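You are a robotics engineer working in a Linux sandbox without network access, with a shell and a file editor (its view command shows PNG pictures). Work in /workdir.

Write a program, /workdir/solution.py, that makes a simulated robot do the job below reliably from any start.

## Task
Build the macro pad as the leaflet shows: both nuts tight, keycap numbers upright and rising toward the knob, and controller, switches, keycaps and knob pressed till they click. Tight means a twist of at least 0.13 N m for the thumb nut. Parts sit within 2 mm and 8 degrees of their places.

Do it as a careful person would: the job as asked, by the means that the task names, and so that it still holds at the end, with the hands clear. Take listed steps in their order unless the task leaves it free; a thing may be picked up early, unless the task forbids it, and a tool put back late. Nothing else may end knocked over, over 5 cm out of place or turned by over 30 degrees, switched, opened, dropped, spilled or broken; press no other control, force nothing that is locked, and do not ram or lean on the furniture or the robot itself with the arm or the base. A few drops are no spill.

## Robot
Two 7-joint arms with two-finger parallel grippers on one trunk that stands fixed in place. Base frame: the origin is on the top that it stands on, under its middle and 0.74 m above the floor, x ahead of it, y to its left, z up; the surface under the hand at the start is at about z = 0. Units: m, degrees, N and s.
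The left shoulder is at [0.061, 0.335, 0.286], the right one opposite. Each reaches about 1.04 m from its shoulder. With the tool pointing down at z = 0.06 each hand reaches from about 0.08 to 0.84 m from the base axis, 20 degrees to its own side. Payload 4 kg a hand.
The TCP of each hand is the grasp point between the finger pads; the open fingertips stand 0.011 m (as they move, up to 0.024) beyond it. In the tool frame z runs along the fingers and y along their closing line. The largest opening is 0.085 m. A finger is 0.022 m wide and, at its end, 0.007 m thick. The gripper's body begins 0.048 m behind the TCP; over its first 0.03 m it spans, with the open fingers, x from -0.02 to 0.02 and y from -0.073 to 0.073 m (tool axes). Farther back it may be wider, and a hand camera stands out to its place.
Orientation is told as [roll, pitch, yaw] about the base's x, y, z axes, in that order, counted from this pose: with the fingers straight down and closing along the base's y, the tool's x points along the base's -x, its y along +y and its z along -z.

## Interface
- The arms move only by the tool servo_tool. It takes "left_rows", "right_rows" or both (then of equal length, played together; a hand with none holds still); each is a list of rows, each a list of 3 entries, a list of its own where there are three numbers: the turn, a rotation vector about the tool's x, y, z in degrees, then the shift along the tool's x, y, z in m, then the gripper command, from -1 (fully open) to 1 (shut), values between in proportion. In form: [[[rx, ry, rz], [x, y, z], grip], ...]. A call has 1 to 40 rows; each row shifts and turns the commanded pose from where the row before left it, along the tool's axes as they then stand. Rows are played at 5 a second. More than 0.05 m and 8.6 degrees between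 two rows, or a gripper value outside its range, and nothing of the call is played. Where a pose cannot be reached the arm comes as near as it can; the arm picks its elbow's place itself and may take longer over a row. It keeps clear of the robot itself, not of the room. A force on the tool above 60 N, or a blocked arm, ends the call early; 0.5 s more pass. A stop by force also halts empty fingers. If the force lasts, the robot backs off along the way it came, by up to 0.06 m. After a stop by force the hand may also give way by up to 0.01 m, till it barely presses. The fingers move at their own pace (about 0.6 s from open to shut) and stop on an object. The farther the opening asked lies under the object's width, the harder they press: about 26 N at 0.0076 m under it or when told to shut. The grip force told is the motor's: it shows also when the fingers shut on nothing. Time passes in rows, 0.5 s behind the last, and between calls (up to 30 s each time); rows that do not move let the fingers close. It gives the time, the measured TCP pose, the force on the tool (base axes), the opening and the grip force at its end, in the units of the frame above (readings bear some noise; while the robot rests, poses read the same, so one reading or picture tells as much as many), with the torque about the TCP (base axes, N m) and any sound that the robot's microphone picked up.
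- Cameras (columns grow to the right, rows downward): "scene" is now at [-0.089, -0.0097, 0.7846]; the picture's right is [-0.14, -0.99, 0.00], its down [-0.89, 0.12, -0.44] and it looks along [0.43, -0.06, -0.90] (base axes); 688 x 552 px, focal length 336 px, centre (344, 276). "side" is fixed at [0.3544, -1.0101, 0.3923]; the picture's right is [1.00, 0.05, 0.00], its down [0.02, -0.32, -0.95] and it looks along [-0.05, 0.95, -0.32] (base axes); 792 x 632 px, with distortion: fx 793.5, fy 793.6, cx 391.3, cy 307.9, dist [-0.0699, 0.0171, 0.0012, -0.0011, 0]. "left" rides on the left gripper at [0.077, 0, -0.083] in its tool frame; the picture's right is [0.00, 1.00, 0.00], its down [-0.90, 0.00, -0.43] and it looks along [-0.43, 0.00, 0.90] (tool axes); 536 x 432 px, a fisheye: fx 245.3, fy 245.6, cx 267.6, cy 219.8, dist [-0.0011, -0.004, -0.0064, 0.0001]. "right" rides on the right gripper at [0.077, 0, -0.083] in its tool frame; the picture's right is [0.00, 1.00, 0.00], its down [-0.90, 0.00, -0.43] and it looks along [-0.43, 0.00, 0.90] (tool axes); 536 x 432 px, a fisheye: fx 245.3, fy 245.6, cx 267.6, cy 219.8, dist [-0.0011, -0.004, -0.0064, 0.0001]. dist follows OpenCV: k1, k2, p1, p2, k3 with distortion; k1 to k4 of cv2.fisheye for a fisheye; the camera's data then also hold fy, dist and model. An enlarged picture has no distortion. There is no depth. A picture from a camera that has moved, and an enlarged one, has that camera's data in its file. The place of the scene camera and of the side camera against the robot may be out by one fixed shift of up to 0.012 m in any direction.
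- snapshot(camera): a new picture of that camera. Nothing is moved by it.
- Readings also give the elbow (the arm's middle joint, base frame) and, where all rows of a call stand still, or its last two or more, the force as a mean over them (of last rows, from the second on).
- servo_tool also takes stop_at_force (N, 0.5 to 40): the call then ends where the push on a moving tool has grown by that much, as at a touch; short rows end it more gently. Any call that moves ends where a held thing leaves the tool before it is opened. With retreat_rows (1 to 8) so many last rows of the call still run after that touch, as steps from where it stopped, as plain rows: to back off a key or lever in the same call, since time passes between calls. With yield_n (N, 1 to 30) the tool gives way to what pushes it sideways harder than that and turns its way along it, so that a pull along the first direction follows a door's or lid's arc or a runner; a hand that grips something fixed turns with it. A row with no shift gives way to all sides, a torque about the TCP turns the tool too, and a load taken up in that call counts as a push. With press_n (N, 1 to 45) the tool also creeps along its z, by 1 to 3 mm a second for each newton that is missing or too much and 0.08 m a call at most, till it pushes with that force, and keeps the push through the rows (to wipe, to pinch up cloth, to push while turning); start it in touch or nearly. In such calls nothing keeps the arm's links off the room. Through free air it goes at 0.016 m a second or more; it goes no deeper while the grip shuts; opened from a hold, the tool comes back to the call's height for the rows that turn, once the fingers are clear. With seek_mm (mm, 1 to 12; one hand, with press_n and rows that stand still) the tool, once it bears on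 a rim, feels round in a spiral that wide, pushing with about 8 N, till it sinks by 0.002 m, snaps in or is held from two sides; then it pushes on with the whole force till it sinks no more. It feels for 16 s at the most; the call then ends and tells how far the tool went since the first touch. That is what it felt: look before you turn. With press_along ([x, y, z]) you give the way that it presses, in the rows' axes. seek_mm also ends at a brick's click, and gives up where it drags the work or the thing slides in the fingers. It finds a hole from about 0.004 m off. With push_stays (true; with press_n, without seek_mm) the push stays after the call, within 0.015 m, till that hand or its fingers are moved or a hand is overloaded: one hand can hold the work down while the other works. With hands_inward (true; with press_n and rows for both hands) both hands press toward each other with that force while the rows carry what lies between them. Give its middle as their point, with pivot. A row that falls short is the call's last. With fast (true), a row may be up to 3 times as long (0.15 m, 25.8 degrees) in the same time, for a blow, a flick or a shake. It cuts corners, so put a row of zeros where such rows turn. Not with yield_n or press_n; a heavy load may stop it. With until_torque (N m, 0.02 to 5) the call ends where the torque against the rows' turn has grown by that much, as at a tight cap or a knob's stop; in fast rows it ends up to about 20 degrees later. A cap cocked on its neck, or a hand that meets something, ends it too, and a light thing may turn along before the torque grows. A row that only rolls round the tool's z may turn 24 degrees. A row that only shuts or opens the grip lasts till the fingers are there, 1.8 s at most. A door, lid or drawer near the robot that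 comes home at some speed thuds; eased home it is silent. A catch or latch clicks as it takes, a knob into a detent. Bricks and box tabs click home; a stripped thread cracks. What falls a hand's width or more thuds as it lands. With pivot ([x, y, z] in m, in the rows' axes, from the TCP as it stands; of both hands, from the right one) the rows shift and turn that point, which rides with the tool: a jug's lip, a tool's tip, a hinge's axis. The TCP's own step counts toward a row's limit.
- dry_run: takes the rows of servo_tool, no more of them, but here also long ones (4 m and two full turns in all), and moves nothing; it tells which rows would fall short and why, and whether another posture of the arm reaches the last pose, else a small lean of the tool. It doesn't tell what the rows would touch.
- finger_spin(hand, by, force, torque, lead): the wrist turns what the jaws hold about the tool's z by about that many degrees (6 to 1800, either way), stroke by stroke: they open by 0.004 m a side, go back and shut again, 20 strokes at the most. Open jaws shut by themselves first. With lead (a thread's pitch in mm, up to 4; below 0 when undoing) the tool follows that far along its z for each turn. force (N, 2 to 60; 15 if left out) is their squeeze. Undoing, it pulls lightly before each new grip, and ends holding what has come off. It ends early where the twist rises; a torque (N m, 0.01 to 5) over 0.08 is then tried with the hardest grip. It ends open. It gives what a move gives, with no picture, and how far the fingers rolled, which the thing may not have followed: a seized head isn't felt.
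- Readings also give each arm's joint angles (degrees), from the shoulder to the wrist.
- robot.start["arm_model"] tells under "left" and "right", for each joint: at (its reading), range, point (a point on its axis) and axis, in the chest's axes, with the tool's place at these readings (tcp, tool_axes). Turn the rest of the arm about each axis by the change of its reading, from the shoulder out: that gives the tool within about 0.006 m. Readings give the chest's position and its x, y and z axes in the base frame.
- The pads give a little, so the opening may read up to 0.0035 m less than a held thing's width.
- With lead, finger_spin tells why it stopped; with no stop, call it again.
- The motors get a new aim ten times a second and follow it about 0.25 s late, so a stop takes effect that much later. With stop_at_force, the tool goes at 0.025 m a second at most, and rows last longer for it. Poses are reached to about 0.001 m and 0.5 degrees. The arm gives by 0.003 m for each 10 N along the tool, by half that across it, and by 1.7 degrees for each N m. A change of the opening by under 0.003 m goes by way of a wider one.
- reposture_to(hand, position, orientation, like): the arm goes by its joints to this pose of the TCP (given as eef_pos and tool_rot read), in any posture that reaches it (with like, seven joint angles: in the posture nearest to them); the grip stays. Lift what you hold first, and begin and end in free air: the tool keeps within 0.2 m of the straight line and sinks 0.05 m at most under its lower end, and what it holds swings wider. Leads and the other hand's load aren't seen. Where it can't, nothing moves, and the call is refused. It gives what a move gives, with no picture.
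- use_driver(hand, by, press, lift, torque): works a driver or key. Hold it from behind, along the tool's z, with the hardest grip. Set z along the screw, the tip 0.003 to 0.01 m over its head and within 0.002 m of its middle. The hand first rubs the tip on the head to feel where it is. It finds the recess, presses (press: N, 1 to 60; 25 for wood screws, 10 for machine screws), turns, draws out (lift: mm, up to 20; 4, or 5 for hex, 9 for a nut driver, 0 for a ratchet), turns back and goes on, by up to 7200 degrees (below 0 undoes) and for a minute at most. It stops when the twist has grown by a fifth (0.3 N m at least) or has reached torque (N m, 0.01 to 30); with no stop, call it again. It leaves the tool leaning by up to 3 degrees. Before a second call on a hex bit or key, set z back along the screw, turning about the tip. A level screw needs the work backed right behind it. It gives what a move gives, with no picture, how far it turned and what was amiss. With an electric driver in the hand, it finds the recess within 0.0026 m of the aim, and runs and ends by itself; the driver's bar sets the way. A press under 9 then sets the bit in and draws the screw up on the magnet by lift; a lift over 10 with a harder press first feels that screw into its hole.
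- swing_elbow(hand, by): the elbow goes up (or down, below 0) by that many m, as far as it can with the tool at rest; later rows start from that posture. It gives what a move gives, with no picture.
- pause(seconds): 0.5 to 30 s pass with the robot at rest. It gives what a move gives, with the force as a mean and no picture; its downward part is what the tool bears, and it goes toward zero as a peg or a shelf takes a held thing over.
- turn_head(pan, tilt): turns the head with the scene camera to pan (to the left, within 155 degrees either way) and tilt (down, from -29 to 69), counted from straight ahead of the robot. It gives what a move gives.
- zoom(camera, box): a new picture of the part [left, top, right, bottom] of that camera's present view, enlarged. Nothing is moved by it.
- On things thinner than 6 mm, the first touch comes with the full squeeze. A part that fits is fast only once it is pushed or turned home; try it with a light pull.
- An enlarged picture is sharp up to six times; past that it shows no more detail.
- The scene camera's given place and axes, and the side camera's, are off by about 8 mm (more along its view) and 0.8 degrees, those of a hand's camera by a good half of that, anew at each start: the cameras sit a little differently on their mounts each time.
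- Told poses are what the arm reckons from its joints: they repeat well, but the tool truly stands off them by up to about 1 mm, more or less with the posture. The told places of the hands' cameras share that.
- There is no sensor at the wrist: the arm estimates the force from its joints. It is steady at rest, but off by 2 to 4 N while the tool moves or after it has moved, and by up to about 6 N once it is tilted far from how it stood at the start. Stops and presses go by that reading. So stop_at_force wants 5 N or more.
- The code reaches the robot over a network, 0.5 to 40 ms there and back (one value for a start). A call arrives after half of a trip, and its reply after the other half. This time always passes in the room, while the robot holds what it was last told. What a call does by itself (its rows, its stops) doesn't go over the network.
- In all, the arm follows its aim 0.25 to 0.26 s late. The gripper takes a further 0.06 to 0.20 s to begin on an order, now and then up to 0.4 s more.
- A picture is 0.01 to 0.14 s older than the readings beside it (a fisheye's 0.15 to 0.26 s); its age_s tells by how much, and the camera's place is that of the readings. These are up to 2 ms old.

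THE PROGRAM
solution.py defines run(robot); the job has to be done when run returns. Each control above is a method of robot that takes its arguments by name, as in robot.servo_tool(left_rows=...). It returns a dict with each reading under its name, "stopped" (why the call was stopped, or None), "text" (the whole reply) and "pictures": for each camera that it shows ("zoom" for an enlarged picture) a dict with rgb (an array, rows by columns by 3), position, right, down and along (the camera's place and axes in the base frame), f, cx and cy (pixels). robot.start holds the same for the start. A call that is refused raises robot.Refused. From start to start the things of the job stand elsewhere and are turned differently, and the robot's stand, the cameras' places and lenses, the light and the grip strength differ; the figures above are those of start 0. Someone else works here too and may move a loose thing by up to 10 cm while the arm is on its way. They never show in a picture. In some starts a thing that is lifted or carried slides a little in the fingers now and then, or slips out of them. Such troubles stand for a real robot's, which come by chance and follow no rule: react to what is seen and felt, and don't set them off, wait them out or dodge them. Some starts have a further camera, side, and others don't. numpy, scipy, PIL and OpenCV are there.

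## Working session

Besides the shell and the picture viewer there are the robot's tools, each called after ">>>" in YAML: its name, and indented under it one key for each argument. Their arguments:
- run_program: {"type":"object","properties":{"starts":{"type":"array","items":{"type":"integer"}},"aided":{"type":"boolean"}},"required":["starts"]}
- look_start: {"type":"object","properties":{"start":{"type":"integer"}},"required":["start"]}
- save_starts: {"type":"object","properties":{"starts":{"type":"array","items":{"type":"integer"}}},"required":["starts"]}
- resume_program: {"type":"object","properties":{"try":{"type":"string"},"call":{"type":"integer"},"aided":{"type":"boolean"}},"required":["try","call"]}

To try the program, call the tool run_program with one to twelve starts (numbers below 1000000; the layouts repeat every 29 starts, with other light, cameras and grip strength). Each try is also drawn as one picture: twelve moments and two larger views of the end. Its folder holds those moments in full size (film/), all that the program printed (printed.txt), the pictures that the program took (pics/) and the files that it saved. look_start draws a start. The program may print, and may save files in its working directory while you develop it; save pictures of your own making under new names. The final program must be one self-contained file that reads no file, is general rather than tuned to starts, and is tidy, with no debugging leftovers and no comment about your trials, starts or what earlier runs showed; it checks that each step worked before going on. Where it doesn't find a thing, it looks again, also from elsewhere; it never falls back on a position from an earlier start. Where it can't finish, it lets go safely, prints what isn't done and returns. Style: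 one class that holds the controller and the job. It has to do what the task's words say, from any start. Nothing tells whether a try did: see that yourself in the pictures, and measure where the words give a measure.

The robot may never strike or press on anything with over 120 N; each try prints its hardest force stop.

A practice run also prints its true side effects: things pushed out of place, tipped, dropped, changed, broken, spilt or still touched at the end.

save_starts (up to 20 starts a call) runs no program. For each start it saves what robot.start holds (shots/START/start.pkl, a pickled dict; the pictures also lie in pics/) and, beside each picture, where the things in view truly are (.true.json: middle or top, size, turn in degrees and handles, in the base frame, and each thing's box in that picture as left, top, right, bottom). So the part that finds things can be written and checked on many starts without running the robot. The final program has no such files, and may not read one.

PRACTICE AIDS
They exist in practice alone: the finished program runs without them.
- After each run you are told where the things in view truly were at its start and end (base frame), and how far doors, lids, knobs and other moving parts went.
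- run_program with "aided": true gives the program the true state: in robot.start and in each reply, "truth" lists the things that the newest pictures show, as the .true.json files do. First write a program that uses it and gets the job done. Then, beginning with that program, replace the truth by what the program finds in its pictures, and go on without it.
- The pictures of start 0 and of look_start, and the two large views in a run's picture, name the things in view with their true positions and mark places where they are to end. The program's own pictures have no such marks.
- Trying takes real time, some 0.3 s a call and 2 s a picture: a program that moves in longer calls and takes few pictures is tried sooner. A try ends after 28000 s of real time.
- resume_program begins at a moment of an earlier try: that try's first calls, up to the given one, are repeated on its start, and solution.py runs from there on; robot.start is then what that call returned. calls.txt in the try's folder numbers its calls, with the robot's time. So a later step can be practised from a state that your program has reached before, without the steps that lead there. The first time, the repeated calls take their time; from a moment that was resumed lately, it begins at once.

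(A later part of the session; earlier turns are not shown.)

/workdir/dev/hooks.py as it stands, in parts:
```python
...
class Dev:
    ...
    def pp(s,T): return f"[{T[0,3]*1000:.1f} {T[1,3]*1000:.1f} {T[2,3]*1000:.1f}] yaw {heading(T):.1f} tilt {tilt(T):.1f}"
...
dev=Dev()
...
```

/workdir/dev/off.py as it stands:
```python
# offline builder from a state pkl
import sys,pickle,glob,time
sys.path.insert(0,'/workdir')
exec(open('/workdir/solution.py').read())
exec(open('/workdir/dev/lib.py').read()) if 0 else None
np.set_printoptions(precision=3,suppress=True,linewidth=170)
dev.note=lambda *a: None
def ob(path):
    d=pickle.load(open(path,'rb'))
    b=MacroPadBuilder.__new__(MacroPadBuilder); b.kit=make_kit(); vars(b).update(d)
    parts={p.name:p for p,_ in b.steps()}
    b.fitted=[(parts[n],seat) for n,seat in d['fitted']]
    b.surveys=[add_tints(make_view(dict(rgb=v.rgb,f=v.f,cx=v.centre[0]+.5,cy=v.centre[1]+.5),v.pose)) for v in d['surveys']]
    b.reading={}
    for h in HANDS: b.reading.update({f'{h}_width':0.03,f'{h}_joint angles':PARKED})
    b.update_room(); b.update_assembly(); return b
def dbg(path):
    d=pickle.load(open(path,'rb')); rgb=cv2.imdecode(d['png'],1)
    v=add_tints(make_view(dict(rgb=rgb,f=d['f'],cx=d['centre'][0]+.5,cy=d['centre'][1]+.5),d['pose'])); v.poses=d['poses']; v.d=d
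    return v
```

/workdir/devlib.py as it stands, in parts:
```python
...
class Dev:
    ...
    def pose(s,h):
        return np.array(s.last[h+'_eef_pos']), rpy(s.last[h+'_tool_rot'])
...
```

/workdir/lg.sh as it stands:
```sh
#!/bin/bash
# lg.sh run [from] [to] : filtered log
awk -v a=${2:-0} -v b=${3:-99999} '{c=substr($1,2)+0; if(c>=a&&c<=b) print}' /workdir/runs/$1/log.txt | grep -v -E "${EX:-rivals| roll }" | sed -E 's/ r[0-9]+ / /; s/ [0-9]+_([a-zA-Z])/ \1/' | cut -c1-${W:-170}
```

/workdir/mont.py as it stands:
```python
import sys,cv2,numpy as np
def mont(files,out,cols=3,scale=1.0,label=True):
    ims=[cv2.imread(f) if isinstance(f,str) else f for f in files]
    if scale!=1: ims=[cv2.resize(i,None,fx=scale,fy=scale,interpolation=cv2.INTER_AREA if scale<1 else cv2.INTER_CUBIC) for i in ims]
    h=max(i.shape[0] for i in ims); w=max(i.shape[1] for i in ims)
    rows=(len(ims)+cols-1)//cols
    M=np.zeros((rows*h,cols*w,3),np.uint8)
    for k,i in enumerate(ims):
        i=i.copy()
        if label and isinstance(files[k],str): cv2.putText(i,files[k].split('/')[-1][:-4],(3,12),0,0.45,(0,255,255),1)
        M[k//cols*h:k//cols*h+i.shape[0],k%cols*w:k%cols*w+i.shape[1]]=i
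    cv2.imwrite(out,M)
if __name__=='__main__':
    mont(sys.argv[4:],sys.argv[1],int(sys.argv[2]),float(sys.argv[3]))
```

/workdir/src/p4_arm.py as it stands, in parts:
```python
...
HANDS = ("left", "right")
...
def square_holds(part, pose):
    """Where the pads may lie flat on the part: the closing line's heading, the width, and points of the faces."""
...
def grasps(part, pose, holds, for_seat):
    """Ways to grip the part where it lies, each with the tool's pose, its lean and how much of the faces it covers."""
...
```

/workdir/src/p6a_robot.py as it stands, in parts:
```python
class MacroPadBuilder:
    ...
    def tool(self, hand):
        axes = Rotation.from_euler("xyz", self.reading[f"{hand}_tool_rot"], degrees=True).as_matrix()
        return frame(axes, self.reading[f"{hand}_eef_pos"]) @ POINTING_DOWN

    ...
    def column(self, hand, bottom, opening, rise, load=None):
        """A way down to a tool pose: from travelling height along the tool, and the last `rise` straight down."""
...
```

```bash
cd /workdir && ./lg.sh 029_start18 100 | cut -c1-150 | head -120
```

```text
c102 t113 pad 0.747 [0.02 -0.09 -0.10] [147.4 85.5 -0.1] yaw 69.9 tilt 0.2
c102 t113 seated 0.928 [0.4 0.3 0.1] yaw -0.2 tilt 0.3
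c102 t113 off [0.37 0.29 0.12] 0.265 0.199
c102 t113 ===== 2 nut
c102 t113 via [20 17 -5 118 -2 42 120]
c107 t119 nut 0.864 0.587 0.724 [418.4 -230.6 0.5] yaw -1.1 tilt 0.3
c107 t119 grasp right seat (78 0) 0 0.743 0.004 0.946 0.021 [16 26 -0 117 0 36 62]
c111 t125 close 0.863 [418.6 -229.7 0.2] yaw -1.1 tilt 0.2
c116 t130 down None [-0.39 0.43 0.19] (1.600 -0.100 -1.600)
c117 t131 shut 0.018 26.200 (1.600 -0.200 -1.400)
c121 t134 held 0.806 [0.15 -0.47 -0.26] [-0.21 0.04 -0.13] 0.018
c121 t134 seating 0.810 0.000 0.005 [81 24 -0 121 -0 35 -45] 179.690
c124 t142 held 0.739 [0.26 -0.24 0.30] [0.01 0.03 -0.15] 0.018
c128 t145 held 0.747 [-0.54 0.52 -0.40] [-0.13 -0.21 -0.41] 0.018
c128 t145 pad 0.620 [-1.72 0.80 0.09] [145.7 86.3 0.0] yaw 69.6 tilt 0.1
c130 t147 set in stopped in row 5 (right [0.48 -0.45 4.93] (-1.100 -1.400 -1.400)
c132 t148 held 0.639 [0.16 -0.48 -0.07] [-0.08 0.18 0.97] 0.017
c132 t148 off [-0.19 0.03 5.01] 0.175 0
c135 t150 pad 0.732 [0.31 0.53 0.10] [146.0 86.9 0.1] yaw 69.4 tilt 0.1
c135 t150 seated 0.723 [-0.5 -0.4 4.3] yaw 23.1 tilt 0.4
c135 t150 stroke 33.750 4.342 0.872 16.700 (1.600 -3.900 -1.600) 69.363
c139 t154 pad 0.667 [-0.64 -0.17 -0.09] [145.3 86.7 0.0] yaw 69.5 tilt 0.2
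c139 t154 seated 0.826 [-0.2 -0.6 5.1] yaw 22.6 tilt 0.2
c148 t161 pad 0.722 [0.52 0.16 0.17] [145.8 86.9 0.2] yaw 69.4 tilt 0.1
c148 t161 seated 0.722 [-0.4 -0.3 4.2] yaw 13.3 tilt 0.8
c148 t161 stroke 33.750 4.239 9.298 17.600 (1.400 -3.400 2.700) 69.389
c153 t166 pad 0.697 [0.01 0.12 -0.02] [145.9 87.0 0.2] yaw 69.6 tilt 0.2
c153 t166 seated 0.828 [-0.5 -0.3 4.2] yaw 10.2 tilt 0.2
c153 t166 off [-0.48 -0.26 4.24] 0.203 0
c159 t171 pad 0.683 [-0.42 -0.21 -0.15] [145.4 86.8 0.0] yaw 69.6 tilt 0.2
c159 t171 seated 0.741 [-0.3 -0.6 5.1] yaw 10.3 tilt 0.4
c168 t179 pad 0.738 [0.46 0.02 0.03] [145.9 86.8 0.1] yaw 69.5 tilt 0.2
c168 t179 seated 0.799 [-0.5 -0.2 4.0] yaw -0.9 tilt 0.4
c168 t179 stroke 33.750 3.986 11.213 18.000 (4.000 -2.800 1.000) 69.488
c172 t183 pad 0.670 [-0.75 -0.34 0.02] [145.1 86.4 0.1] yaw 69.6 tilt 0.1
c172 t183 seated 0.817 [-0.3 -0.6 4.9] yaw 21.6 tilt 0.4
c181 t190 pad 0.740 [0.67 0.39 -0.06] [145.8 86.8 0.0] yaw 69.4 tilt 0.1
c181 t190 seated 0.755 [-0.4 -0.4 4.3] yaw 0.3 tilt 0.4
c181 t190 stroke 33.750 4.296 1.184 16.700 (2.000 -2.600 3.200) 69.356
c186 t196 pad 0.708 [0.30 -0.09 0.21] [146.1 86.7 0.2] yaw 69.6 tilt 0.2
c186 t196 seated 0.839 [-0.5 -0.2 4.1] yaw 0.4 tilt 0.1
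c186 t196 off [-0.49 -0.22 4.11] 0.071 0
c192 t201 pad 0.727 [-0.74 0.08 -0.32] [145.4 86.8 -0.1] yaw 69.5 tilt 0.2
c192 t201 seated 0.709 [-0.3 -0.5 4.9] yaw 21.2 tilt 0.4
c198 t206 pad 0.717 [0.74 0.13 0.09] [146.1 87.0 0.0] yaw 69.4 tilt 0.1
c198 t206 seated 0.739 [-0.4 -0.3 4.0] yaw 13.7 tilt 0.8
c198 t206 stroke 33.750 4.039 7.444 17.600 (2.200 -2.700 2.800) 69.368
c202 t211 pad 0.704 [-0.71 -0.33 -0.05] [145.4 86.6 -0.0] yaw 69.5 tilt 0.2
c202 t211 seated 0.800 [-0.4 -0.4 4.5] yaw 9.7 tilt 0.3
c211 t218 pad 0.724 [0.53 0.36 0.21] [145.9 87.0 0.2] yaw 69.3 tilt 0.1
c211 t218 seated 0.804 [-0.4 -0.3 4.0] yaw -2.6 tilt 0.6
c211 t218 stroke 33.750 3.979 10.221 18.000 (2.100 -3.800 2.300) 69.283
c215 t222 pad 0.694 [-0.63 -0.60 -0.03] [145.3 86.4 0.1] yaw 69.5 tilt 0.2
c215 t222 seated 0.819 [-0.2 -0.5 4.7] yaw 20.6 tilt 0.3
c221 t227 pad 0.742 [0.74 0.73 -0.14] [146.0 87.1 0.0] yaw 69.3 tilt 0.1
c221 t227 seated 0.744 [-0.4 -0.2 3.9] yaw 12.6 tilt 0.6
c221 t227 stroke 33.750 3.914 7.964 17.600 (2.500 -2.800 0.200) 69.264
c226 t232 pad 0.735 [-0.26 -0.30 0.19] [145.8 86.8 0.2] yaw 69.5 tilt 0.1
c226 t232 seated 0.824 [-0.4 -0.3 4.1] yaw -9.5 tilt 0.1
c226 t232 off [-0.44 -0.27 4.06] 0.100 0
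c232 t237 pad 0.749 [-0.30 0.02 -0.23] [145.5 86.8 -0.0] yaw 69.5 tilt 0.2
c232 t237 seated 0.735 [-0.2 -0.5 4.8] yaw 10.7 tilt 0.4
c241 t244 pad 0.744 [0.46 -0.09 0.16] [145.9 86.8 0.1] yaw 69.3 tilt 0.1
c241 t244 seated 0.765 [-0.4 -0.3 4.0] yaw 16.9 tilt 0.3
c241 t244 stroke 33.750 3.989 6.213 16.700 (0.500 -3.300 1.800) 69.300
c245 t248 pad 0.737 [-0.44 -0.14 -0.03] [145.5 86.6 0.1] yaw 69.4 tilt 0.2
c245 t248 seated 0.820 [-0.2 -0.4 4.5] yaw 16.8 tilt 0.3
c251 t253 pad 0.733 [0.43 0.16 -0.11] [145.9 86.8 -0.0] yaw 69.2 tilt 0.1
c251 t253 seated 0.739 [-0.3 -0.3 4.0] yaw 1.7 tilt 0.3
c251 t253 stroke 33.750 4.002 7.387 16.700 (2.700 -3.400 1.500) 69.232
c256 t258 pad 0.755 [-0.06 0.09 0.19] [145.9 86.9 0.2] yaw 69.4 tilt 0.1
c256 t258 seated 0.848 [-0.4 -0.1 3.9] yaw 2.3 tilt 0.1
c256 t258 off [-0.39 -0.11 3.86] 0.072 0
c262 t263 pad 0.781 [-0.75 -0.08 -0.06] [145.1 86.8 0.1] yaw 69.4 tilt 0.1
c262 t263 seated 0.719 [-0.2 -0.4 4.6] yaw 1.4 tilt 0.4
c271 t271 pad 0.733 [0.75 0.34 -0.08] [145.9 87.1 0.0] yaw 69.1 tilt 0.1
c271 t271 seated 0.816 [-0.3 -0.2 3.9] yaw 11.7 tilt 0.5
c271 t271 stroke 33.750 3.860 10.230 18.000 (2.000 -4.000 0.000) 69.148
c275 t274 pad 0.763 [-0.32 -0.25 0.09] [145.5 86.9 0.1] yaw 69.2 tilt 0.1
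c275 t274 seated 0.812 [-0.3 -0.3 4.2] yaw 12.5 tilt 0.2
c281 t279 pad 0.741 [0.33 -0.01 0.09] [145.9 86.9 0.2] yaw 69.2 tilt 0.1
c281 t279 seated 0.767 [-0.3 -0.1 3.7] yaw 0.7 tilt 0.5
c281 t279 stroke 33.750 3.722 10.714 18.000 (2.800 -3.300 2.200) 69.174
c285 t283 pad 0.750 [-0.58 -0.22 -0.08] [145.3 86.6 0.1] yaw 69.2 tilt 0.1
c285 t283 seated 0.818 [-0.3 -0.3 4.1] yaw 1.7 tilt 0.1
c291 t288 pad 0.735 [0.62 0.41 -0.01] [145.9 87.0 0.1] yaw 69.1 tilt 0.1
c291 t288 seated 0.753 [-0.3 -0.3 3.8] yaw -2.3 tilt 0.3
c291 t288 stroke 33.750 3.834 3.922 16.700 (3.500 -1.600 2.300) 69.129
c295 t292 pad 0.758 [-0.75 -0.29 0.03] [145.2 86.7 0.2] yaw 69.2 tilt 0.1
c295 t292 seated 0.823 [-0.3 -0.3 4.0] yaw -3.1 tilt 0.1
c303 t299 pad 0.742 [0.81 0.02 -0.14] [146.0 86.8 0.0] yaw 69.2 tilt 0.1
c303 t299 seated 0.755 [-0.3 -0.1 3.6] yaw 0.3 tilt 0.3
c303 t299 stroke 33.750 3.621 3.394 16.700 (2.200 -3.700 0.300) 69.160
c307 t302 pad 0.762 [-0.52 -0.19 0.12] [145.5 86.6 0.1] yaw 69.2 tilt 0.1
c307 t302 seated 0.822 [-0.2 -0.3 4.1] yaw -0.2 tilt 0.2
c315 t309 pad 0.732 [0.46 0.19 0.02] [145.9 86.8 0.2] yaw 69.1 tilt 0.1
c315 t309 seated 0.751 [-0.3 -0.0 3.4] yaw 14.0 tilt 0.6
c315 t309 stroke 33.750 3.442 8.367 17.600 (1.100 -2.800 3.000) 69.098
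c319 t313 pad 0.762 [-0.70 -0.18 -0.08] [145.2 86.6 0.1] yaw 69.2 tilt 0.1
c319 t313 seated 0.818 [-0.2 -0.2 3.9] yaw 10.7 tilt 0.4
c326 t319 pad 0.741 [0.75 0.37 -0.04] [146.0 87.0 0.0] yaw 69.1 tilt 0.1
c326 t319 seated 0.794 [-0.3 -0.0 3.5] yaw -2.1 tilt 0.5
c326 t319 stroke 33.750 3.472 9.714 18.000 (1.500 -3.500 -0.700) 69.098
c331 t325 pad 0.768 [-0.05 -0.04 -0.10] [145.9 86.9 -0.1] yaw 69.2 tilt 0.1
c331 t325 seated 0.842 [-0.4 -0.1 3.4] yaw -0.8 tilt 0.2
c331 t325 off [-0.36 -0.08 3.44] 0.151 0
c331 t325 via [98 23 24 113 -11 35 -120]
c336 t332 nut 0.785 0.481 0.346 [115.3 16.6 28.5] yaw 23.3 tilt 0.0
c336 t332 grasp right seat (35 0) 0 0.743 3.557 5.071 0.005 [81 24 -0 121 0 34 -46]
c336 t332 via [88 16 12 110 -7 46 -80]
c341 t344 close 0.702 [113.9 17.2 28.8] yaw 23.5 tilt 0.1
c343 t347 down None [-0.35 -0.49 0.19] (1.400 0.400 -1.000)
c344 t348 shut 0.018 25.800 (1.600 -0.100 -0.700)
c348 t351 held 0.637 [-1.53 -0.19 2.18] [-3.47 -11.37 -0.49] 0.017
c350 t355 STOP reposture_to stopped (right hand): the held thing left the tool; the commanded pose is now the measured one (([0.40 0.33 0.66] [5.20 -5
c355 t360 nut 0.756 0.455 0.675 [230.9 33.5 28.0] yaw 15.4 tilt 0.2
c355 t360 grasp right seat (-86 0) 0 0.743 3.002 3.886 0.050 [65 29 -0 112 -0 39 -151]
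c359 t366 close 0.763 [231.0 32.9 28.4] yaw 15.6 tilt 0.0
c363 t370 down None [-0.21 -0.01 -0.22] (1.900 -0.200 -0.500)
c364 t371 shut 0.018 26.100 (0.400 -1.900 -0.400)
```

```bash
cd /workdir && grep " roll " runs/029_start18/log.txt | head -12; python3 mont.py /tmp/m.png 3 0.6 runs/029_start18/film/*0[345]*; ls runs/029_start18/film runs/029_start18/*.pkl
```

```text
c132 t148 r231 roll -5 50 [80.10 30.70 -0.60 123.10 0.20 26.60 -45.20]
c135 t150 r238 roll -35 20 [86.90 30.70 8.60 123.50 -10.20 26.90 -68.50]
c148 t161 r256 roll -30 15 [87.90 30.10 9 123.80 -9.20 26.70 -68.70]
c155 t169 r265 roll -30 10 [88.40 28 10.10 122.70 -9.50 30.20 -71.10]
c168 t179 r281 roll -40 10 [88.20 30.10 10.30 123.80 -11.80 27 -72.10]
c181 t190 r301 roll -30 15 [87.90 30.20 9.20 123.70 -9.60 26.80 -68.90]
c188 t198 r310 roll -35 10 [89.10 28.10 10.60 122.80 -9.20 30 -71.50]
c198 t206 r323 roll -35 15 [87.70 30.30 9.40 123.70 -10.60 26.90 -69]
c211 t218 r338 roll -35 15 [88 30.20 9.30 123.80 -9.90 26.60 -68.70]
c221 t227 r351 roll -30 15 [87.40 30.20 8.70 123.80 -9.60 26.60 -67.70]
c228 t234 r359 roll -30 10 [88.80 28.10 10.40 122.80 -9.60 29.90 -71.30]
c241 t244 r374 roll -40 10 [88.40 30.20 10.50 123.90 -12.10 26.90 -72.20]
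runs/029_start18/state_102.pkl
runs/029_start18/state_21.pkl
runs/029_start18/state_62.pkl

runs/029_start18/film:
00_0s.png
01_18s.png
02_45s.png
03_72s.png
04_103s.png
05_130s.png
06_174s.png
07_217s.png
08_269s.png
09_332s.png
10_412s.png
11_506s.png
```

View /workdir/runs/029_start18/film.png

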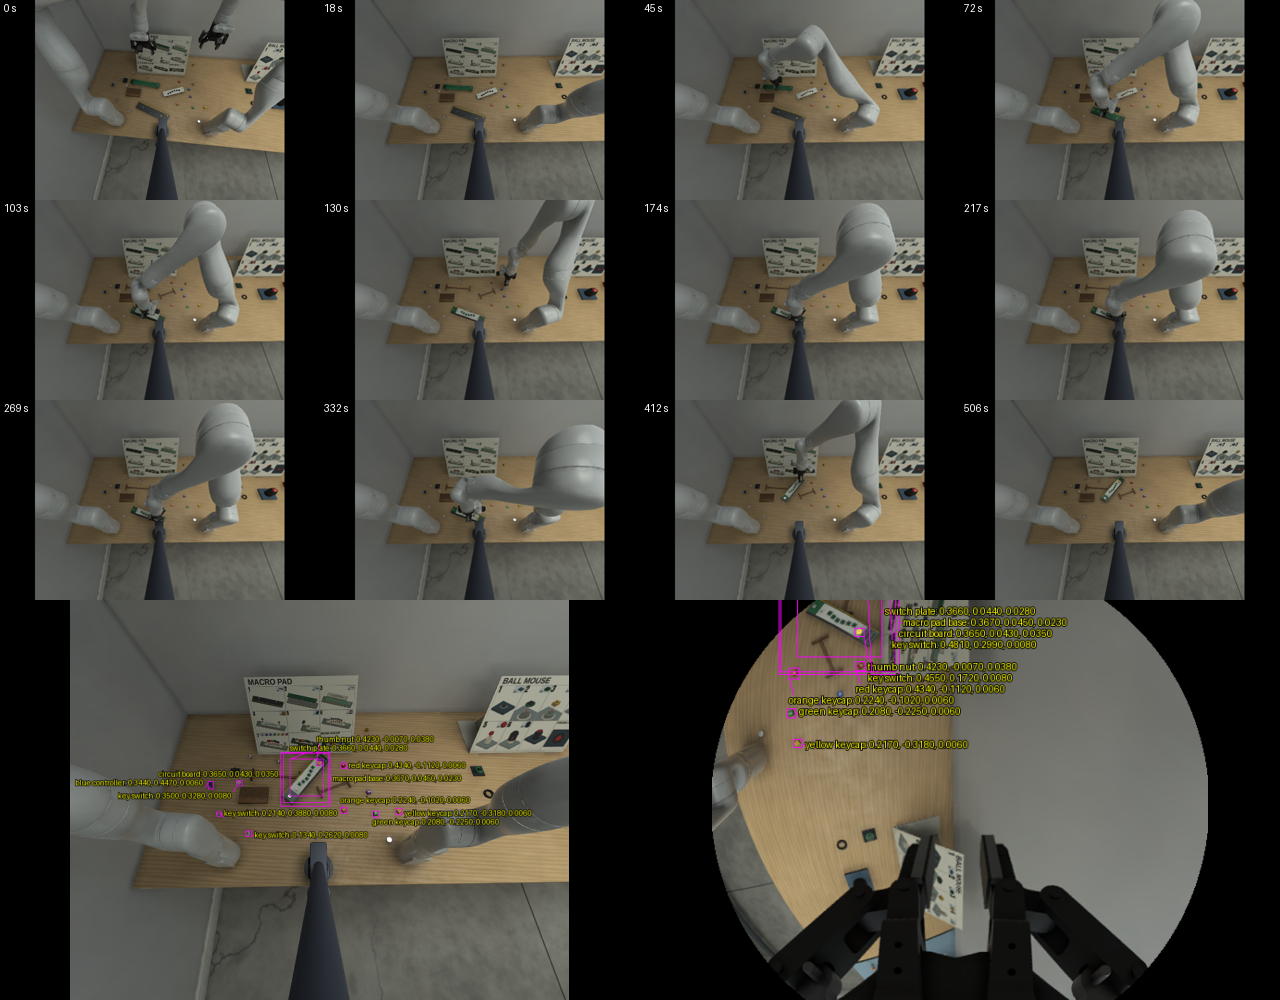

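```bash
cd /workdir && ls runs/029_start11/*.pkl runs/029_start4/*.pkl runs/029_start13/*.pkl; cat > /tmp/t.py <<'E'
exec(open('/workdir/dev/off.py').read())
for run,st,pic in (('029_start11',68,72),('029_start4',60,96),('029_start13',60,81)):
    b=ob(f'runs/{run}/state_{st}.pkl'); v=dbg(f'runs/{run}/dbg/{pic:03d}_plate.pkl')
    found=Record(pose=v.poses[0],edges=0.95,view=v,hand='right',read=False)
    part=b.kit.plate
    holds=list(square_holds(part,found.pose)); g=list(grasps(part,found.pose,holds,True))
    print(run,len(holds),len(g),[(x.kind,round(x.cover,2)) for x in g[:4]], dev.pp(found.pose), 'roll',np.degrees(np.arcsin(found.pose[2,1])),'pitch',np.degrees(np.arcsin(found.pose[2,0])))
    for x in g[:40:3]:
        print('  ',x.kind,x.tool[:3,3],[(h,(lambda c: c and round(c.gap,3))(b.column(h,x.tool,x.width+0.014,0.025))) for h in HANDS])
    print([np.round(p.corners.min(0),3).tolist()+np.round(p.corners.max(0),3).tolist() for p in b.furniture])
E
python3 /tmp/t.py; cat dev/exp.py | head -30
```

```text
runs/029_start11/state_20.pkl
runs/029_start11/state_68.pkl
runs/029_start13/state_20.pkl
runs/029_start13/state_60.pkl
runs/029_start4/state_20.pkl
runs/029_start4/state_60.pkl
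029_start11 7 14 [((-91, 0), np.float64(0.34)), ((89, 0), np.float64(0.34)), ((-91, 0), np.float64(0.34)), ((89, 0), np.float64(0.34))] [422.5 -162.7 12.9] yaw -90.7 tilt 0.6 roll -0.6364892138229524 pitch -0.0330167784897292
   (-91, 0) [ 0.422 -0.208  0.036] [('left', None), ('right', None)]
   (89, 0) [ 0.422 -0.193  0.036] [('left', None), ('right', None)]
   (-91, 0) [ 0.423 -0.163  0.036] [('left', None), ('right', None)]
   (89, 0) [ 0.423 -0.148  0.036] [('left', None), ('right', None)]
   (-91, 0) [ 0.423 -0.118  0.036] [('left', None), ('right', None)]
[[-1.0, 0.638, 0.0, 2.0, 1.638, 2.0], [0.688, -2.0, 0.0, 1.708, 2.0, 2.0], [0.468, -0.286, 0.0, 0.708, 0.178, 0.3], [0.472, -0.846, 0.0, 0.708, -0.646, 0.3]]
029_start4 7 0 [] [259.0 64.7 5.6] yaw -84.9 tilt 14.6 roll 14.637418108795554 pitch -0.007380514966190053
[[-1.0, 0.738, 0.0, 2.0, 1.738, 2.0], [0.72, -2.0, 0.0, 1.74, 2.0, 2.0], [0.5, -0.846, 0.0, 0.74, -0.574, 0.3], [0.502, 0.019, -0.001, 0.7, 0.452, 0.263]]
029_start13 7 0 [] [349.2 10.4 9.4] yaw -45.3 tilt 13.1 roll -13.088108582816403 pitch 1.0594969215530365
[[-1.0, 0.73, 0.0, 2.0, 1.73, 2.0], [0.736, -2.0, 0.0, 1.756, 2.0, 2.0], [0.504, -0.846, 0.0, 0.756, -0.578, 0.3], [0.523, -0.061, -0.001, 0.738, 0.379, 0.263]]
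def exp5(b):
    print(b.robot.start['text'])
    b.call('turn_head',pan=0,tilt=60)
    for c in ('scene','left'): b.call('snapshot',camera=c)
def exp6(b):
    place=np.array([0.465,-0.233,0.01]); hand='right'; b.park('left'); out=[]
    for yaw,lean,h in [(0,0,0.16),(90,0,0.12),(180,25,0.12),(270,-25,0.12),(180,-30,0.10)]:
        tool=upright_tool((0,0,0),yaw,lean); sight=apply(tool@turn('y',-10),UP)
        tool=shift(*(place-sight*(h+0.04)-apply(tool,CAMERA[:3,3])))@tool
        col=b.column(hand,tool,0.05,0)
        if col is None or not b.enter(col): print('no',yaw); continue
        v=b.look(hand,place,6); dev.show('knob',v,[])
        for t in b.reading.get('truth',[]) if 0 else []: pass
        r=b.robot.zoom(camera=hand,box=[200,150,340,290])
        for t in r.get('truth',[]):
            if 'knob' in t['name'] or 'cap' in t['name']: print(t)
    print(b.reading.keys())
    place=apply(b.pad,(0.112,0,0.03))
    for yaw,lean,h in [(0,0,0.12),(90,-25,0.10),(180,-25,0.12),(270,-30,0.10)]:
        tool=upright_tool((0,0,0),yaw,lean); sight=apply(tool@turn('y',-10),UP)
        tool=shift(*(place-sight*(h+0.04)-apply(tool,CAMERA[:3,3])))@tool
        col=b.column(hand,tool,0.05,0)
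        if col is None or not b.enter(col): print('no',yaw); continue
        v=b.look(hand,place,6); dev.show('shaft',v,[(b.assembly,b.pad)])
def exp7(b):
    hand='left'; b.opening[hand]=0
    def tr(tag,dq):
        q0=b.joints(hand); q=q0+dq
        try:
            b.reposture(hand,skeleton(hand,q)[2],q); print(tag,'ok',np.round(q0),np.round(b.joints(hand)))
```

```bash
cd /workdir && python3 mont.py /tmp/m.png 3 0.8 runs/029_start11/dbg/072_plate.jpg runs/029_start4/dbg/096_plate.jpg runs/029_start13/dbg/081_plate.jpg
```

```text
(no output)
```

View /tmp/m.png

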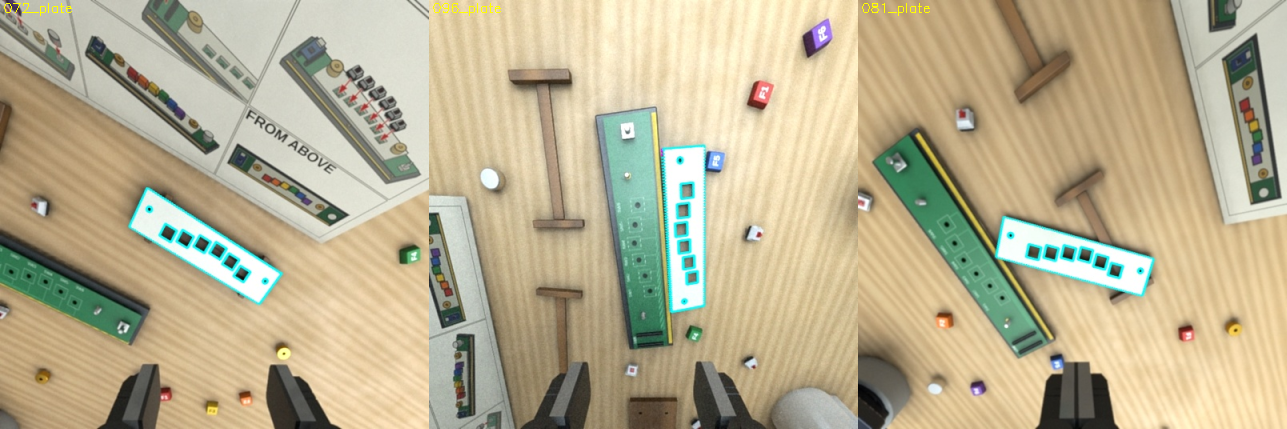

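```bash
cd /workdir && grep -n "=====" runs/029_start10/log.txt | tail -3; ./lg.sh 029_start10 790 | cut -c1-200 | grep -v " via " | head -90
```

```text
360:c733 t962 r1323 ===== 8 switch
383:c782 t1031 r1401 ===== 9 switch
406:c827 t1100 r1475 ===== 10 switch
c794 t1058 switch 0.685 0.729 0.753 [272.9 -276.2 9.0] yaw -131.4 tilt 30.7
c794 t1058 grasp left seat (-41 31) 2 0.780 0.328 0.929 0.016 [82 41 0 98 51 25 -85]
c798 t1071 close 0.721 [273.6 -276.5 8.8] yaw -131.6 tilt 30.7
c800 t1074 down None [-0.08 0.08 -0.47] (-0.500 0.300 0.300)
c801 t1075 shut 0.013 27.800 (-1.400 0.900 0.800)
c806 t1079 held 0.703 [-0.31 -0.46 1.13] [0.28 -1.09 0.44] 0.013
c806 t1079 seating 0.098 0.002 0.044 [73 38 0 94 1 47 -47] 178.852
c810 t1084 held 0.725 [0.60 -0.10 -0.02] [0.23 0.37 0.18] 0.013
c814 t1087 held 0.731 [-0.37 -0.05 -0.07] [0.36 0.59 0.08] 0.013
c814 t1087 pad 0.724 [0.11 -0.07 0.20] [183.3 -132.0 0.8] yaw -26.5 tilt 0.1
c816 t1090 set in None [0.10 -0.02 2.03] (-0.200 1.100 1.500)
c818 t1090 held 0.697 [0.61 -0.01 -0.39] [0.05 -0.49 0.22] 0.013
c818 t1090 off [0.55 -0.16 2.42] 0.347 0.043
c823 t1096 TEXT servo_tool (heard: snap)
c823 t1096 press 24 -1.879 (-1.000 2.200 8.900)
c827 t1100 pad 0.688 [-0.09 -0.07 -0.37] [183.2 -132.1 0.4] yaw -26.5 tilt 0.1
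c827 t1100 seated 0.622 [0.3 0.0 0.8] yaw 0.2 tilt 0.6
c827 t1100 off [0.27 0.04 0.77] 0.617 0.188
c827 t1100 ===== 10 switch
c832 t1113 switch 0.172 0.577 0.896 [287.8 -573.0 30.3] yaw -0.1 tilt 1.4
c833 t1113 switch 0.370 0.123 0.566 [214.8 -483.0 20.9] yaw 64.4 tilt 33.6
c839 t1131 switch 0.288 0.609 0.394 [499.6 11.2 30.3] yaw 5.3 tilt 19.1
c840 t1131 switch 0.206 0.499 0.235 [507.6 -38.0 29.5] yaw -100.2 tilt 30.6
c841 t1131 switch 0.207 0.539 0.181 [540.5 15.9 7.9] yaw 4.5 tilt 19.5
c848 t1153 switch 0.137 0.644 0.260 [-62.5 233.8 9.3] yaw -10.6 tilt 136.2
c849 t1153 switch 0.219 0.694 0.277 [-62.4 292.2 9.3] yaw -170.1 tilt 138.4
c850 t1153 switch 0.175 0.761 0.357 [-71.6 303.8 30.3] yaw 89.8 tilt 0.5
c866 t1173 switch 0.206 0.638 0.380 [505.7 -395.0 30.4] yaw -94.0 tilt 31.5
c867 t1173 switch 0.187 0.660 0.329 [505.1 -362.2 35.4] yaw -89.8 tilt 29.5
c868 t1173 switch 0.189 0.643 0.337 [501.9 -322.3 29.9] yaw 89.8 tilt 41.0
c873 t1185 switch 0.184 0.521 0.455 [22.6 296.5 7.9] yaw 94.9 tilt 22.3
c874 t1185 switch 0.126 0.560 0.362 [61.7 283.8 7.7] yaw 10.7 tilt 0.7
c875 t1185 switch 0.146 0.763 0.356 [-54.1 256.4 7.9] yaw 90.2 tilt 10.4
c882 t1205 switch 0.122 0.365 0.339 [10.8 -304.2 16.8] yaw 3.6 tilt 32.5
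c883 t1205 switch 0.183 0.513 0.202 [44.0 -292.4 18.2] yaw -101.7 tilt 76.9
c883 t1205 no path [96 63 -31 50 50 74 84] [22 9 0 135 15 52 26]
c883 t1205 no path [96 63 -31 50 50 74 84] [-8 -29 -10 139 16 71 83]
c883 t1205 no path [96 63 -31 50 50 74 84] [0 -5 0 50 0 105 90]
c897 t1249 switch 0.104 0.752 0.244 [339.5 441.3 7.6] yaw 133.6 tilt 33.7
c898 t1249 switch 0.105 0.754 0.247 [396.7 441.2 7.6] yaw 127.9 tilt 30.7
c899 t1249 switch 0.119 0.750 0.243 [417.1 441.3 7.7] yaw 125.8 tilt 30.0
c908 t1269 switch 0.131 0.770 0.359 [-53.2 317.7 17.0] yaw -14.8 tilt 70.0
c909 t1269 switch 0.153 0.744 0.277 [-5.0 439.0 8.0] yaw 0.3 tilt 42.9
c910 t1269 switch 0.121 0.703 0.208 [104.8 321.3 28.9] yaw -48.3 tilt 74.7
c916 t1284 switch 0.194 0.696 0.290 [52.2 -30.9 9.0] yaw 100.5 tilt 136.6
c917 t1284 switch 0.311 0.770 0.328 [-7.8 -44.2 18.2] yaw -0.3 tilt 102.7
c918 t1284 switch 0.438 0.481 0.167 [82.9 -51.5 30.8] yaw 150.1 tilt 137.7
c925 t1296 switch 0.114 0.758 0.226 [624.8 432.6 17.3] yaw -0.6 tilt 2.2
c926 t1296 switch 0.124 0.748 0.217 [599.3 441.4 7.8] yaw -0.9 tilt 2.2
c927 t1296 switch 0.116 0.747 0.244 [548.2 441.4 7.7] yaw 120.1 tilt 28.3
c933 t1318 switch 0.098 0.764 0.239 [191.4 440.2 8.0] yaw 131.5 tilt 33.9
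c934 t1318 switch 0.098 0.756 0.244 [237.4 440.5 7.6] yaw 125.5 tilt 31.6
c935 t1318 switch 0.110 0.758 0.222 [254.6 431.7 17.5] yaw -119.3 tilt 28.7
c943 t1341 switch 0.123 0.491 0.256 [498.4 434.7 7.7] yaw 130.0 tilt 29.8
c944 t1341 switch 0.146 0.557 0.258 [448.5 436.5 7.7] yaw 87.7 tilt 1.4
c945 t1341 switch 0.171 0.723 0.269 [690.7 439.9 7.9] yaw -10.4 tilt 35.0
c950 t1356 no path [154 5 -6 140 -16 51 -28] [0 -5 0 50 0 105 90]
c951 t1359 no path [151 -0 -6 133 -13 64 -29] [0 -5 0 50 0 105 90]
c952 t1362 no path [149 -3 -5 125 -12 75 -29] [0 -5 0 50 0 105 90]
c955 t1366 no path [147 -4 -5 117 -11 85 -29] [0 -5 0 50 0 105 90]
c956 t1369 no path [145 -5 -5 108 -10 94 -29] [0 -5 0 50 0 105 90]
c957 t1371 no path [143 -4 -5 98 -10 103 -28] [0 -5 0 50 0 105 90]
```

```bash
cd /workdir && awk '/===== 17/{f=1} f' runs/029_start17/log.txt | grep -v " via " | sed -E 's/ r[0-9]+ / /' | cut -c1-140 | head -70
```

```text
c1277 t1702 ===== 17 knob
c1278 t1709 no path [3 -5 2 50 1 105 90] [95 63 -34 50 52 76 -97]
c1284 t1722 1284_knob 0.200 0.728 0.380 [25.3 352.1 16.2] yaw 1.4 tilt 178.9
c1285 t1722 1285_knob 0.167 0.626 0.328 [5.4 308.4 38.1] yaw 2.4 tilt 179.6
c1286 t1722 1286_knob 0.197 0.810 0.322 [42.3 295.3 10.0] yaw 80.4 tilt 90.1
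c1286 t1722 no path [96 64 -32 49 50 75 84] [0 -5 0 50 0 105 90]
c1293 t1740 1293_knob 0.182 0.788 0.416 [479.0 237.0 10.6] yaw -158.4 tilt 86.9
c1294 t1740 1294_knob 0.393 0.770 0.336 [462.2 226.6 31.8] yaw 92.0 tilt 89.6
c1295 t1740 1295_knob 0.227 0.767 0.237 [510.9 257.4 10.0] yaw 111.9 tilt 88.0
c1300 t1748 1300_knob 0.294 0.764 0.456 [490.7 -169.7 19.7] yaw -164.0 tilt 83.1
c1301 t1748 1301_knob 0.250 0.690 0.494 [483.5 -137.2 16.2] yaw -2.8 tilt 178.6
c1302 t1748 1302_knob 0.305 0.712 0.493 [480.9 -77.1 10.3] yaw -177.9 tilt 91.1
c1317 t1763 1317_knob 0.214 0.821 0.458 [616.2 -621.0 10.4] yaw -1.0 tilt 89.0
c1318 t1763 1318_knob 0.082 0.735 0.282 [560.0 -614.7 10.0] yaw -0.2 tilt 88.9
c1319 t1763 1319_knob 0.110 0.681 0.383 [503.3 -614.7 10.0] yaw -9.1 tilt 88.4
c1324 t1775 1324_knob 0.242 0.500 0.283 [16.2 -366.6 32.2] yaw 105.6 tilt 89.8
c1325 t1775 1325_knob 0.088 0.589 0.202 [65.1 -377.1 31.7] yaw 118.7 tilt 90.5
c1326 t1775 1326_knob 0.166 0.667 0.276 [6.4 -303.8 16.0] yaw 1.6 tilt 179.7
c1331 t1790 1331_knob 0.130 0.744 0.363 [85.5 382.1 10.2] yaw -22.9 tilt 88.8
c1338 t1798 1338_knob 0.215 0.396 0.287 [337.3 390.3 37.6] yaw -0.4 tilt 176.3
c1339 t1798 1339_knob 0.251 0.416 0.255 [361.9 392.8 10.7] yaw 177.5 tilt 88.8
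c1343 t1804 1343_knob 0.071 0.954 0.314 [431.5 684.9 10.6] yaw -169.0 tilt 88.5
c1344 t1804 1344_knob 0.079 0.944 0.319 [467.0 685.9 10.5] yaw 157.2 tilt 89.6
c1345 t1804 1345_knob 0.068 0.866 0.333 [390.7 684.3 11.2] yaw -169.3 tilt 88.5
c1353 t1820 1353_knob 0.806 0.644 0.734 [82.5 -24.4 1.4] yaw 4.5 tilt 0.2
c1353 t1820 grasp right seat (162 31) 8 0.617 1.276 1.827 0.013 [29 31 -29 129 -27 35 131]
c1357 t1827 1357_close 0.325 [81.9 -24.6 -0.3] yaw 4.9 tilt 0.4
c1363 t1832 1363_knob 0.809 0.651 0.742 [82.4 -24.5 1.1] yaw 4.3 tilt 0.3
c1363 t1832 grasp right seat (162 31) 8 0.617 1.276 1.834 0.013 [29 31 -29 129 -27 35 131]
c1367 t1840 1367_close 0.375 [81.9 -24.2 1.2] yaw 4.6 tilt 0.5
c1373 t1846 1373_knob 0.796 0.659 0.743 [82.4 -24.4 1.0] yaw 4.5 tilt 0.2
c1373 t1846 grasp right seat (162 31) 8 0.617 1.304 1.864 0.013 [29 31 -29 129 -27 35 131]
c1377 t1854 1377_close 0.348 [81.9 -24.5 1.0] yaw 4.6 tilt 0.4
c1383 t1859 1383_knob 0.817 0.656 0.744 [82.2 -24.4 1.1] yaw 4.6 tilt 0.3
c1383 t1859 grasp right seat (162 31) 8 0.617 1.305 1.864 0.013 [29 31 -29 129 -27 35 131]
c1387 t1867 1387_close 0.356 [81.8 -24.1 1.1] yaw 4.6 tilt 0.4
c1393 t1872 1393_knob 0.805 0.659 0.742 [82.3 -24.2 1.5] yaw 4.5 tilt 0.2
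c1393 t1872 grasp right seat (162 31) 8 0.617 1.276 1.839 0.013 [29 31 -29 129 -27 35 131]
c1397 t1879 1397_close 0.344 [81.8 -24.4 1.5] yaw 4.5 tilt 0.4
c1403 t1884 1403_knob 0.814 0.643 0.734 [82.3 -24.5 1.2] yaw 4.5 tilt 0.2
c1403 t1884 grasp right seat (162 31) 8 0.617 1.304 1.865 0.013 [29 31 -29 129 -27 35 131]
c1407 t1892 1407_close 0.352 [82.1 -24.5 -0.7] yaw 4.4 tilt 0.4
c1413 t1898 1413_knob 0.811 0.688 0.774 [82.3 -24.4 1.1] yaw 4.6 tilt 0.3
c1413 t1898 grasp right seat (162 31) 8 0.617 1.304 1.865 0.013 [29 31 -29 129 -27 35 131]
c1417 t1906 1417_close 0.359 [81.8 -24.3 1.0] yaw 4.5 tilt 0.4
c1423 t1911 1423_knob 0.815 0.671 0.753 [82.3 -24.4 1.1] yaw 4.4 tilt 0.3
c1423 t1911 grasp right seat (162 31) 8 0.617 1.305 1.868 0.013 [29 31 -29 129 -27 35 131]
c1427 t1919 1427_close 0.339 [81.3 -24.1 3.0] yaw 4.7 tilt 0.4
c1433 t1924 1433_knob 0.809 0.673 0.765 [82.1 -24.4 1.2] yaw 4.5 tilt 0.3
c1433 t1924 grasp right seat (162 31) 8 0.617 1.305 1.870 0.013 [29 31 -29 129 -27 35 131]
c1437 t1933 1437_close 0.347 [82.0 -24.2 1.3] yaw 4.6 tilt 0.4
c1443 t1938 1443_knob 0.816 0.651 0.735 [82.5 -24.2 1.2] yaw 4.5 tilt 0.2
c1443 t1938 grasp right seat (162 31) 8 0.617 1.304 1.859 0.013 [29 31 -29 129 -27 35 131]
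c1447 t1946 1447_close 0.342 [81.7 -24.4 1.1] yaw 4.5 tilt 0.4
c1453 t1951 1453_knob 0.813 0.653 0.740 [82.2 -24.4 1.2] yaw 4.5 tilt 0.2
c1453 t1951 grasp right seat (162 31) 8 0.617 1.304 1.875 0.012 [29 31 -29 129 -27 35 131]
c1457 t1960 1457_close 0.308 [82.2 -24.5 -0.7] yaw 4.6 tilt 0.2
c1463 t1965 1463_knob 0.791 0.656 0.733 [82.3 -24.5 1.1] yaw 4.5 tilt 0.3
c1463 t1965 grasp right seat (162 31) 8 0.617 1.305 1.861 0.013 [29 31 -29 129 -27 35 131]
c1467 t1973 1467_close 0.358 [81.9 -24.6 1.1] yaw 4.7 tilt 0.4
c1473 t1979 1473_knob 0.803 0.643 0.734 [82.4 -24.3 1.2] yaw 4.6 tilt 0.2
c1473 t1979 grasp right seat (162 31) 8 0.617 1.304 1.859 0.013 [29 31 -29 129 -27 35 131]
c1477 t1987 1477_close 0.361 [82.0 -24.5 -0.7] yaw 4.7 tilt 0.3
c1483 t1992 1483_knob 0.797 0.651 0.734 [82.4 -24.3 0.9] yaw 4.6 tilt 0.3
c1483 t1992 grasp right seat (162 31) 8 0.617 1.305 1.858 0.013 [29 31 -29 129 -27 35 131]
c1487 t2000 1487_close 0.349 [81.9 -24.3 1.0] yaw 4.7 tilt 0.3
```

```bash
cd /workdir && ./lg.sh 029_start10 500 790 | cut -c1-170 | grep -E "=====|grasp|STOP|TEXT|switch " | head -50;  python3 mont.py /tmp/m.png 3 0.8 runs/029_start17/dbg/1353_knob.jpg runs/029_start17/dbg/1357_close.jpg runs/029_start10/dbg/916_switch.jpg
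```

```text
c508 t658 switch 0.799 0.748 0.755 [287.1 195.1 9.2] yaw -13.2 tilt 31.3
c508 t658 grasp left seat (77 31) 2 0.780 0.860 1.676 0.041 [80 35 26 119 10 51 -140]
c525 t692 STOP reposture_to stopped (left hand): the held thing left the tool; the commanded pose is now the measured one (([0.20 -0.03 0.14] [75 28.40 6.40 104.60 0.50 5
c531 t696 switch 0.651 0.669 0.804 [150.1 38.2 8.1] yaw 137.8 tilt 30.6
c531 t696 grasp left seat (48 -21) 0 0.295 2.229 2.855 0.046 [47 20 0 138 -47 29 -52]
c563 t732 TEXT servo_tool (heard: snap)
c567 t735 ===== 6 switch
c572 t750 switch 0.173 0.565 0.895 [287.8 -573.1 31.0] yaw 0.5 tilt 1.3
c573 t750 switch 0.398 0.118 0.547 [214.8 -483.1 20.8] yaw 64.1 tilt 33.5
c581 t765 switch 0.594 0.679 0.588 [109.1 24.7 7.8] yaw 145.3 tilt 108.0
c581 t765 grasp right move (235 45) 4 0.558 1.280 4.936 0.026 [63 61 -17 65 -0 98 158]
c610 t811 switch 0.814 0.709 0.775 [288.4 -84.1 8.6] yaw 30.7 tilt 30.5
c610 t811 grasp left seat (121 31) 0 0.667 0.529 1.357 0.016 [50 66 -33 48 23 103 165]
c639 t846 TEXT servo_tool (heard: snap)
c643 t849 ===== 7 switch
c648 t859 switch 0.180 0.581 0.897 [288.8 -572.4 29.8] yaw -61.3 tilt 29.3
c649 t859 switch 0.398 0.124 0.560 [214.7 -483.0 20.7] yaw 63.5 tilt 33.6
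c658 t878 switch 0.411 0.488 0.169 [85.4 -50.6 31.5] yaw -123.6 tilt 143.0
c659 t878 switch 0.251 0.710 0.293 [35.5 -35.8 19.2] yaw -2.5 tilt 139.6
c660 t878 switch 0.400 0.460 0.129 [96.4 -56.7 27.5] yaw 75.9 tilt 134.4
c675 t894 switch 0.677 0.672 0.822 [459.4 -90.0 8.6] yaw 95.1 tilt 30.6
c675 t894 grasp left move (185 -15) 2 0.814 1.008 4.053 0.025 [55 42 0 87 19 45 108]
c700 t921 switch 0.632 0.713 0.811 [325.0 -69.2 8.6] yaw 88.6 tilt 29.9
c700 t921 grasp left seat (179 20) 0 0.295 1.856 2.669 0.004 [46 47 0 78 -15 70 143]
c729 t959 TEXT servo_tool (heard: snap)
c733 t962 ===== 8 switch
c738 t975 switch 0.183 0.591 0.894 [288.9 -572.6 29.6] yaw -65.0 tilt 28.7
c739 t975 switch 0.359 0.120 0.564 [214.9 -483.1 20.8] yaw 63.6 tilt 33.5
c744 t986 switch 0.730 0.699 0.746 [492.2 54.3 8.9] yaw -165.5 tilt 31.3
c744 t986 grasp left seat (-75 31) 2 0.780 0.274 1.227 0.004 [12 34 0 116 -64 31 120]
c778 t1028 TEXT servo_tool (heard: snap)
c782 t1031 ===== 9 switch
c787 t1044 switch 0.183 0.588 0.898 [289.0 -572.6 29.6] yaw -64.5 tilt 28.5
c788 t1044 switch 0.393 0.124 0.556 [214.9 -483.1 20.8] yaw 63.9 tilt 33.5
```

View /tmp/m.png

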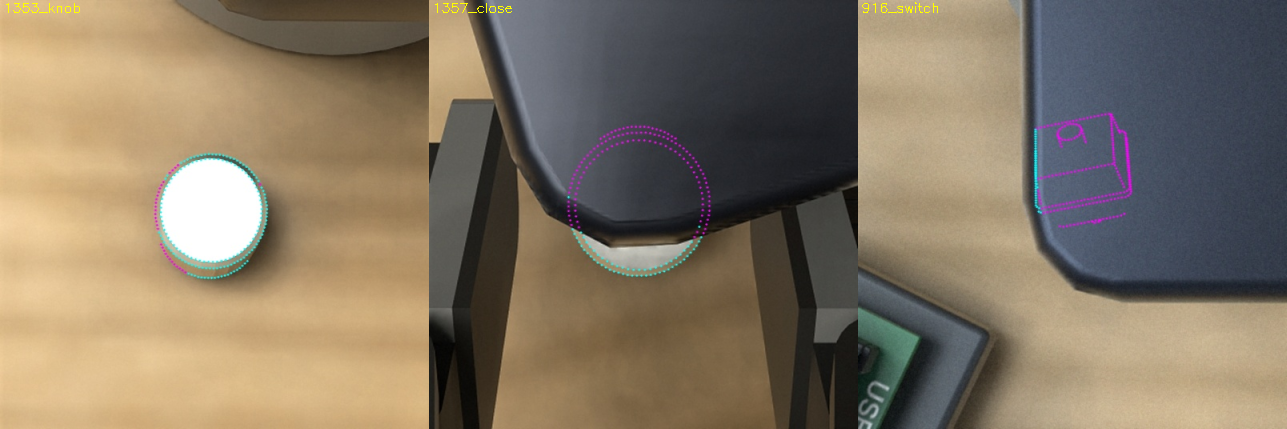

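```bash
cd /workdir && python3 - <<'E'
import glob,re
for f in sorted(glob.glob('runs/02[6789]_start*/log.txt')):
    L=open(f).read().splitlines(); out=[]; n=0; part=''
    for i,l in enumerate(L):
        if '=====' in l: part=l.split('=====')[1]
        if ' shut ' in l: n+=1; ts=int(l.split()[1][1:])
        if 'left the tool' in l:
            t=int(l.split()[1][1:]); h='left' if '(left hand' in l else 'right'
            pos=re.findall(r'\(\[([^\]]*)\]',l)
            out.append(f"[{part} lift{n} +{t-ts}s {l.split()[4][:6]} {pos[h=='right'] if len(pos)>1 else ''}]")
    print(f.split('/')[1],n,*out)
E
```

```text
026_start1 5
027_start0 10
027_start1 10 [ 0 board lift3 +3s repost 0.16 0.02 0.10]
027_start12 10
027_start13 10 [ 0 board lift5 +3s servo_ 0.34 0.10 0.05] [ 0 board lift9 +2s servo_ 0.34 0.10 0.05]
027_start16 10 [ 0 board lift2 +3s repost 0.22 0.08 0.10] [ 0 board lift5 +2s servo_ 0.15 0.13 0.05]
027_start5 10
028_start0 10
028_start1 22
028_start10 17 [ 5 switch lift8 +5s repost 0.16 -0.01 0.10]
028_start12 9
028_start13 21 [ 5 switch lift6 +7s servo_ 0.49 0.31 0.13]
028_start16 1 [ 0 board lift1 +3s servo_ 0.38 0.33 0.04]
028_start19 5 [ 3 nut lift4 +3s servo_ 0.49 -0.24 0.10]
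028_start2 18
028_start3 26
028_start5 14
028_start6 13
028_start8 1 [ 0 board lift1 +3s servo_ 0.40 0.20 0.04]
029_start10 14 [ 5 switch lift7 +10s repost 0.20 -0.03 0.14]
029_start11 1
029_start12 20
029_start13 2 [ 1 plate lift2 +7s repost 0.39 0.01 0.10]
029_start14 20
029_start15 19
029_start17 21
029_start18 5 [ 2 nut lift4 +7s repost 0.11 0.02 0.13]
029_start4 2 [ 1 plate lift2 +11s servo_ 0.26 0.07 0.07]
029_start7 19
029_start8 24 [ 2 nut lift3 +7s repost 0.40 -0.32 0.10] [ 10 switch lift15 +2s servo_ 0.28 0.31 0.05]
029_start9 22 [ 0 board lift1 +3s servo_ 0.37 0.28 0.04] [ 2 nut lift4 +2s servo_ 0.15 -0.26 0.04]
```

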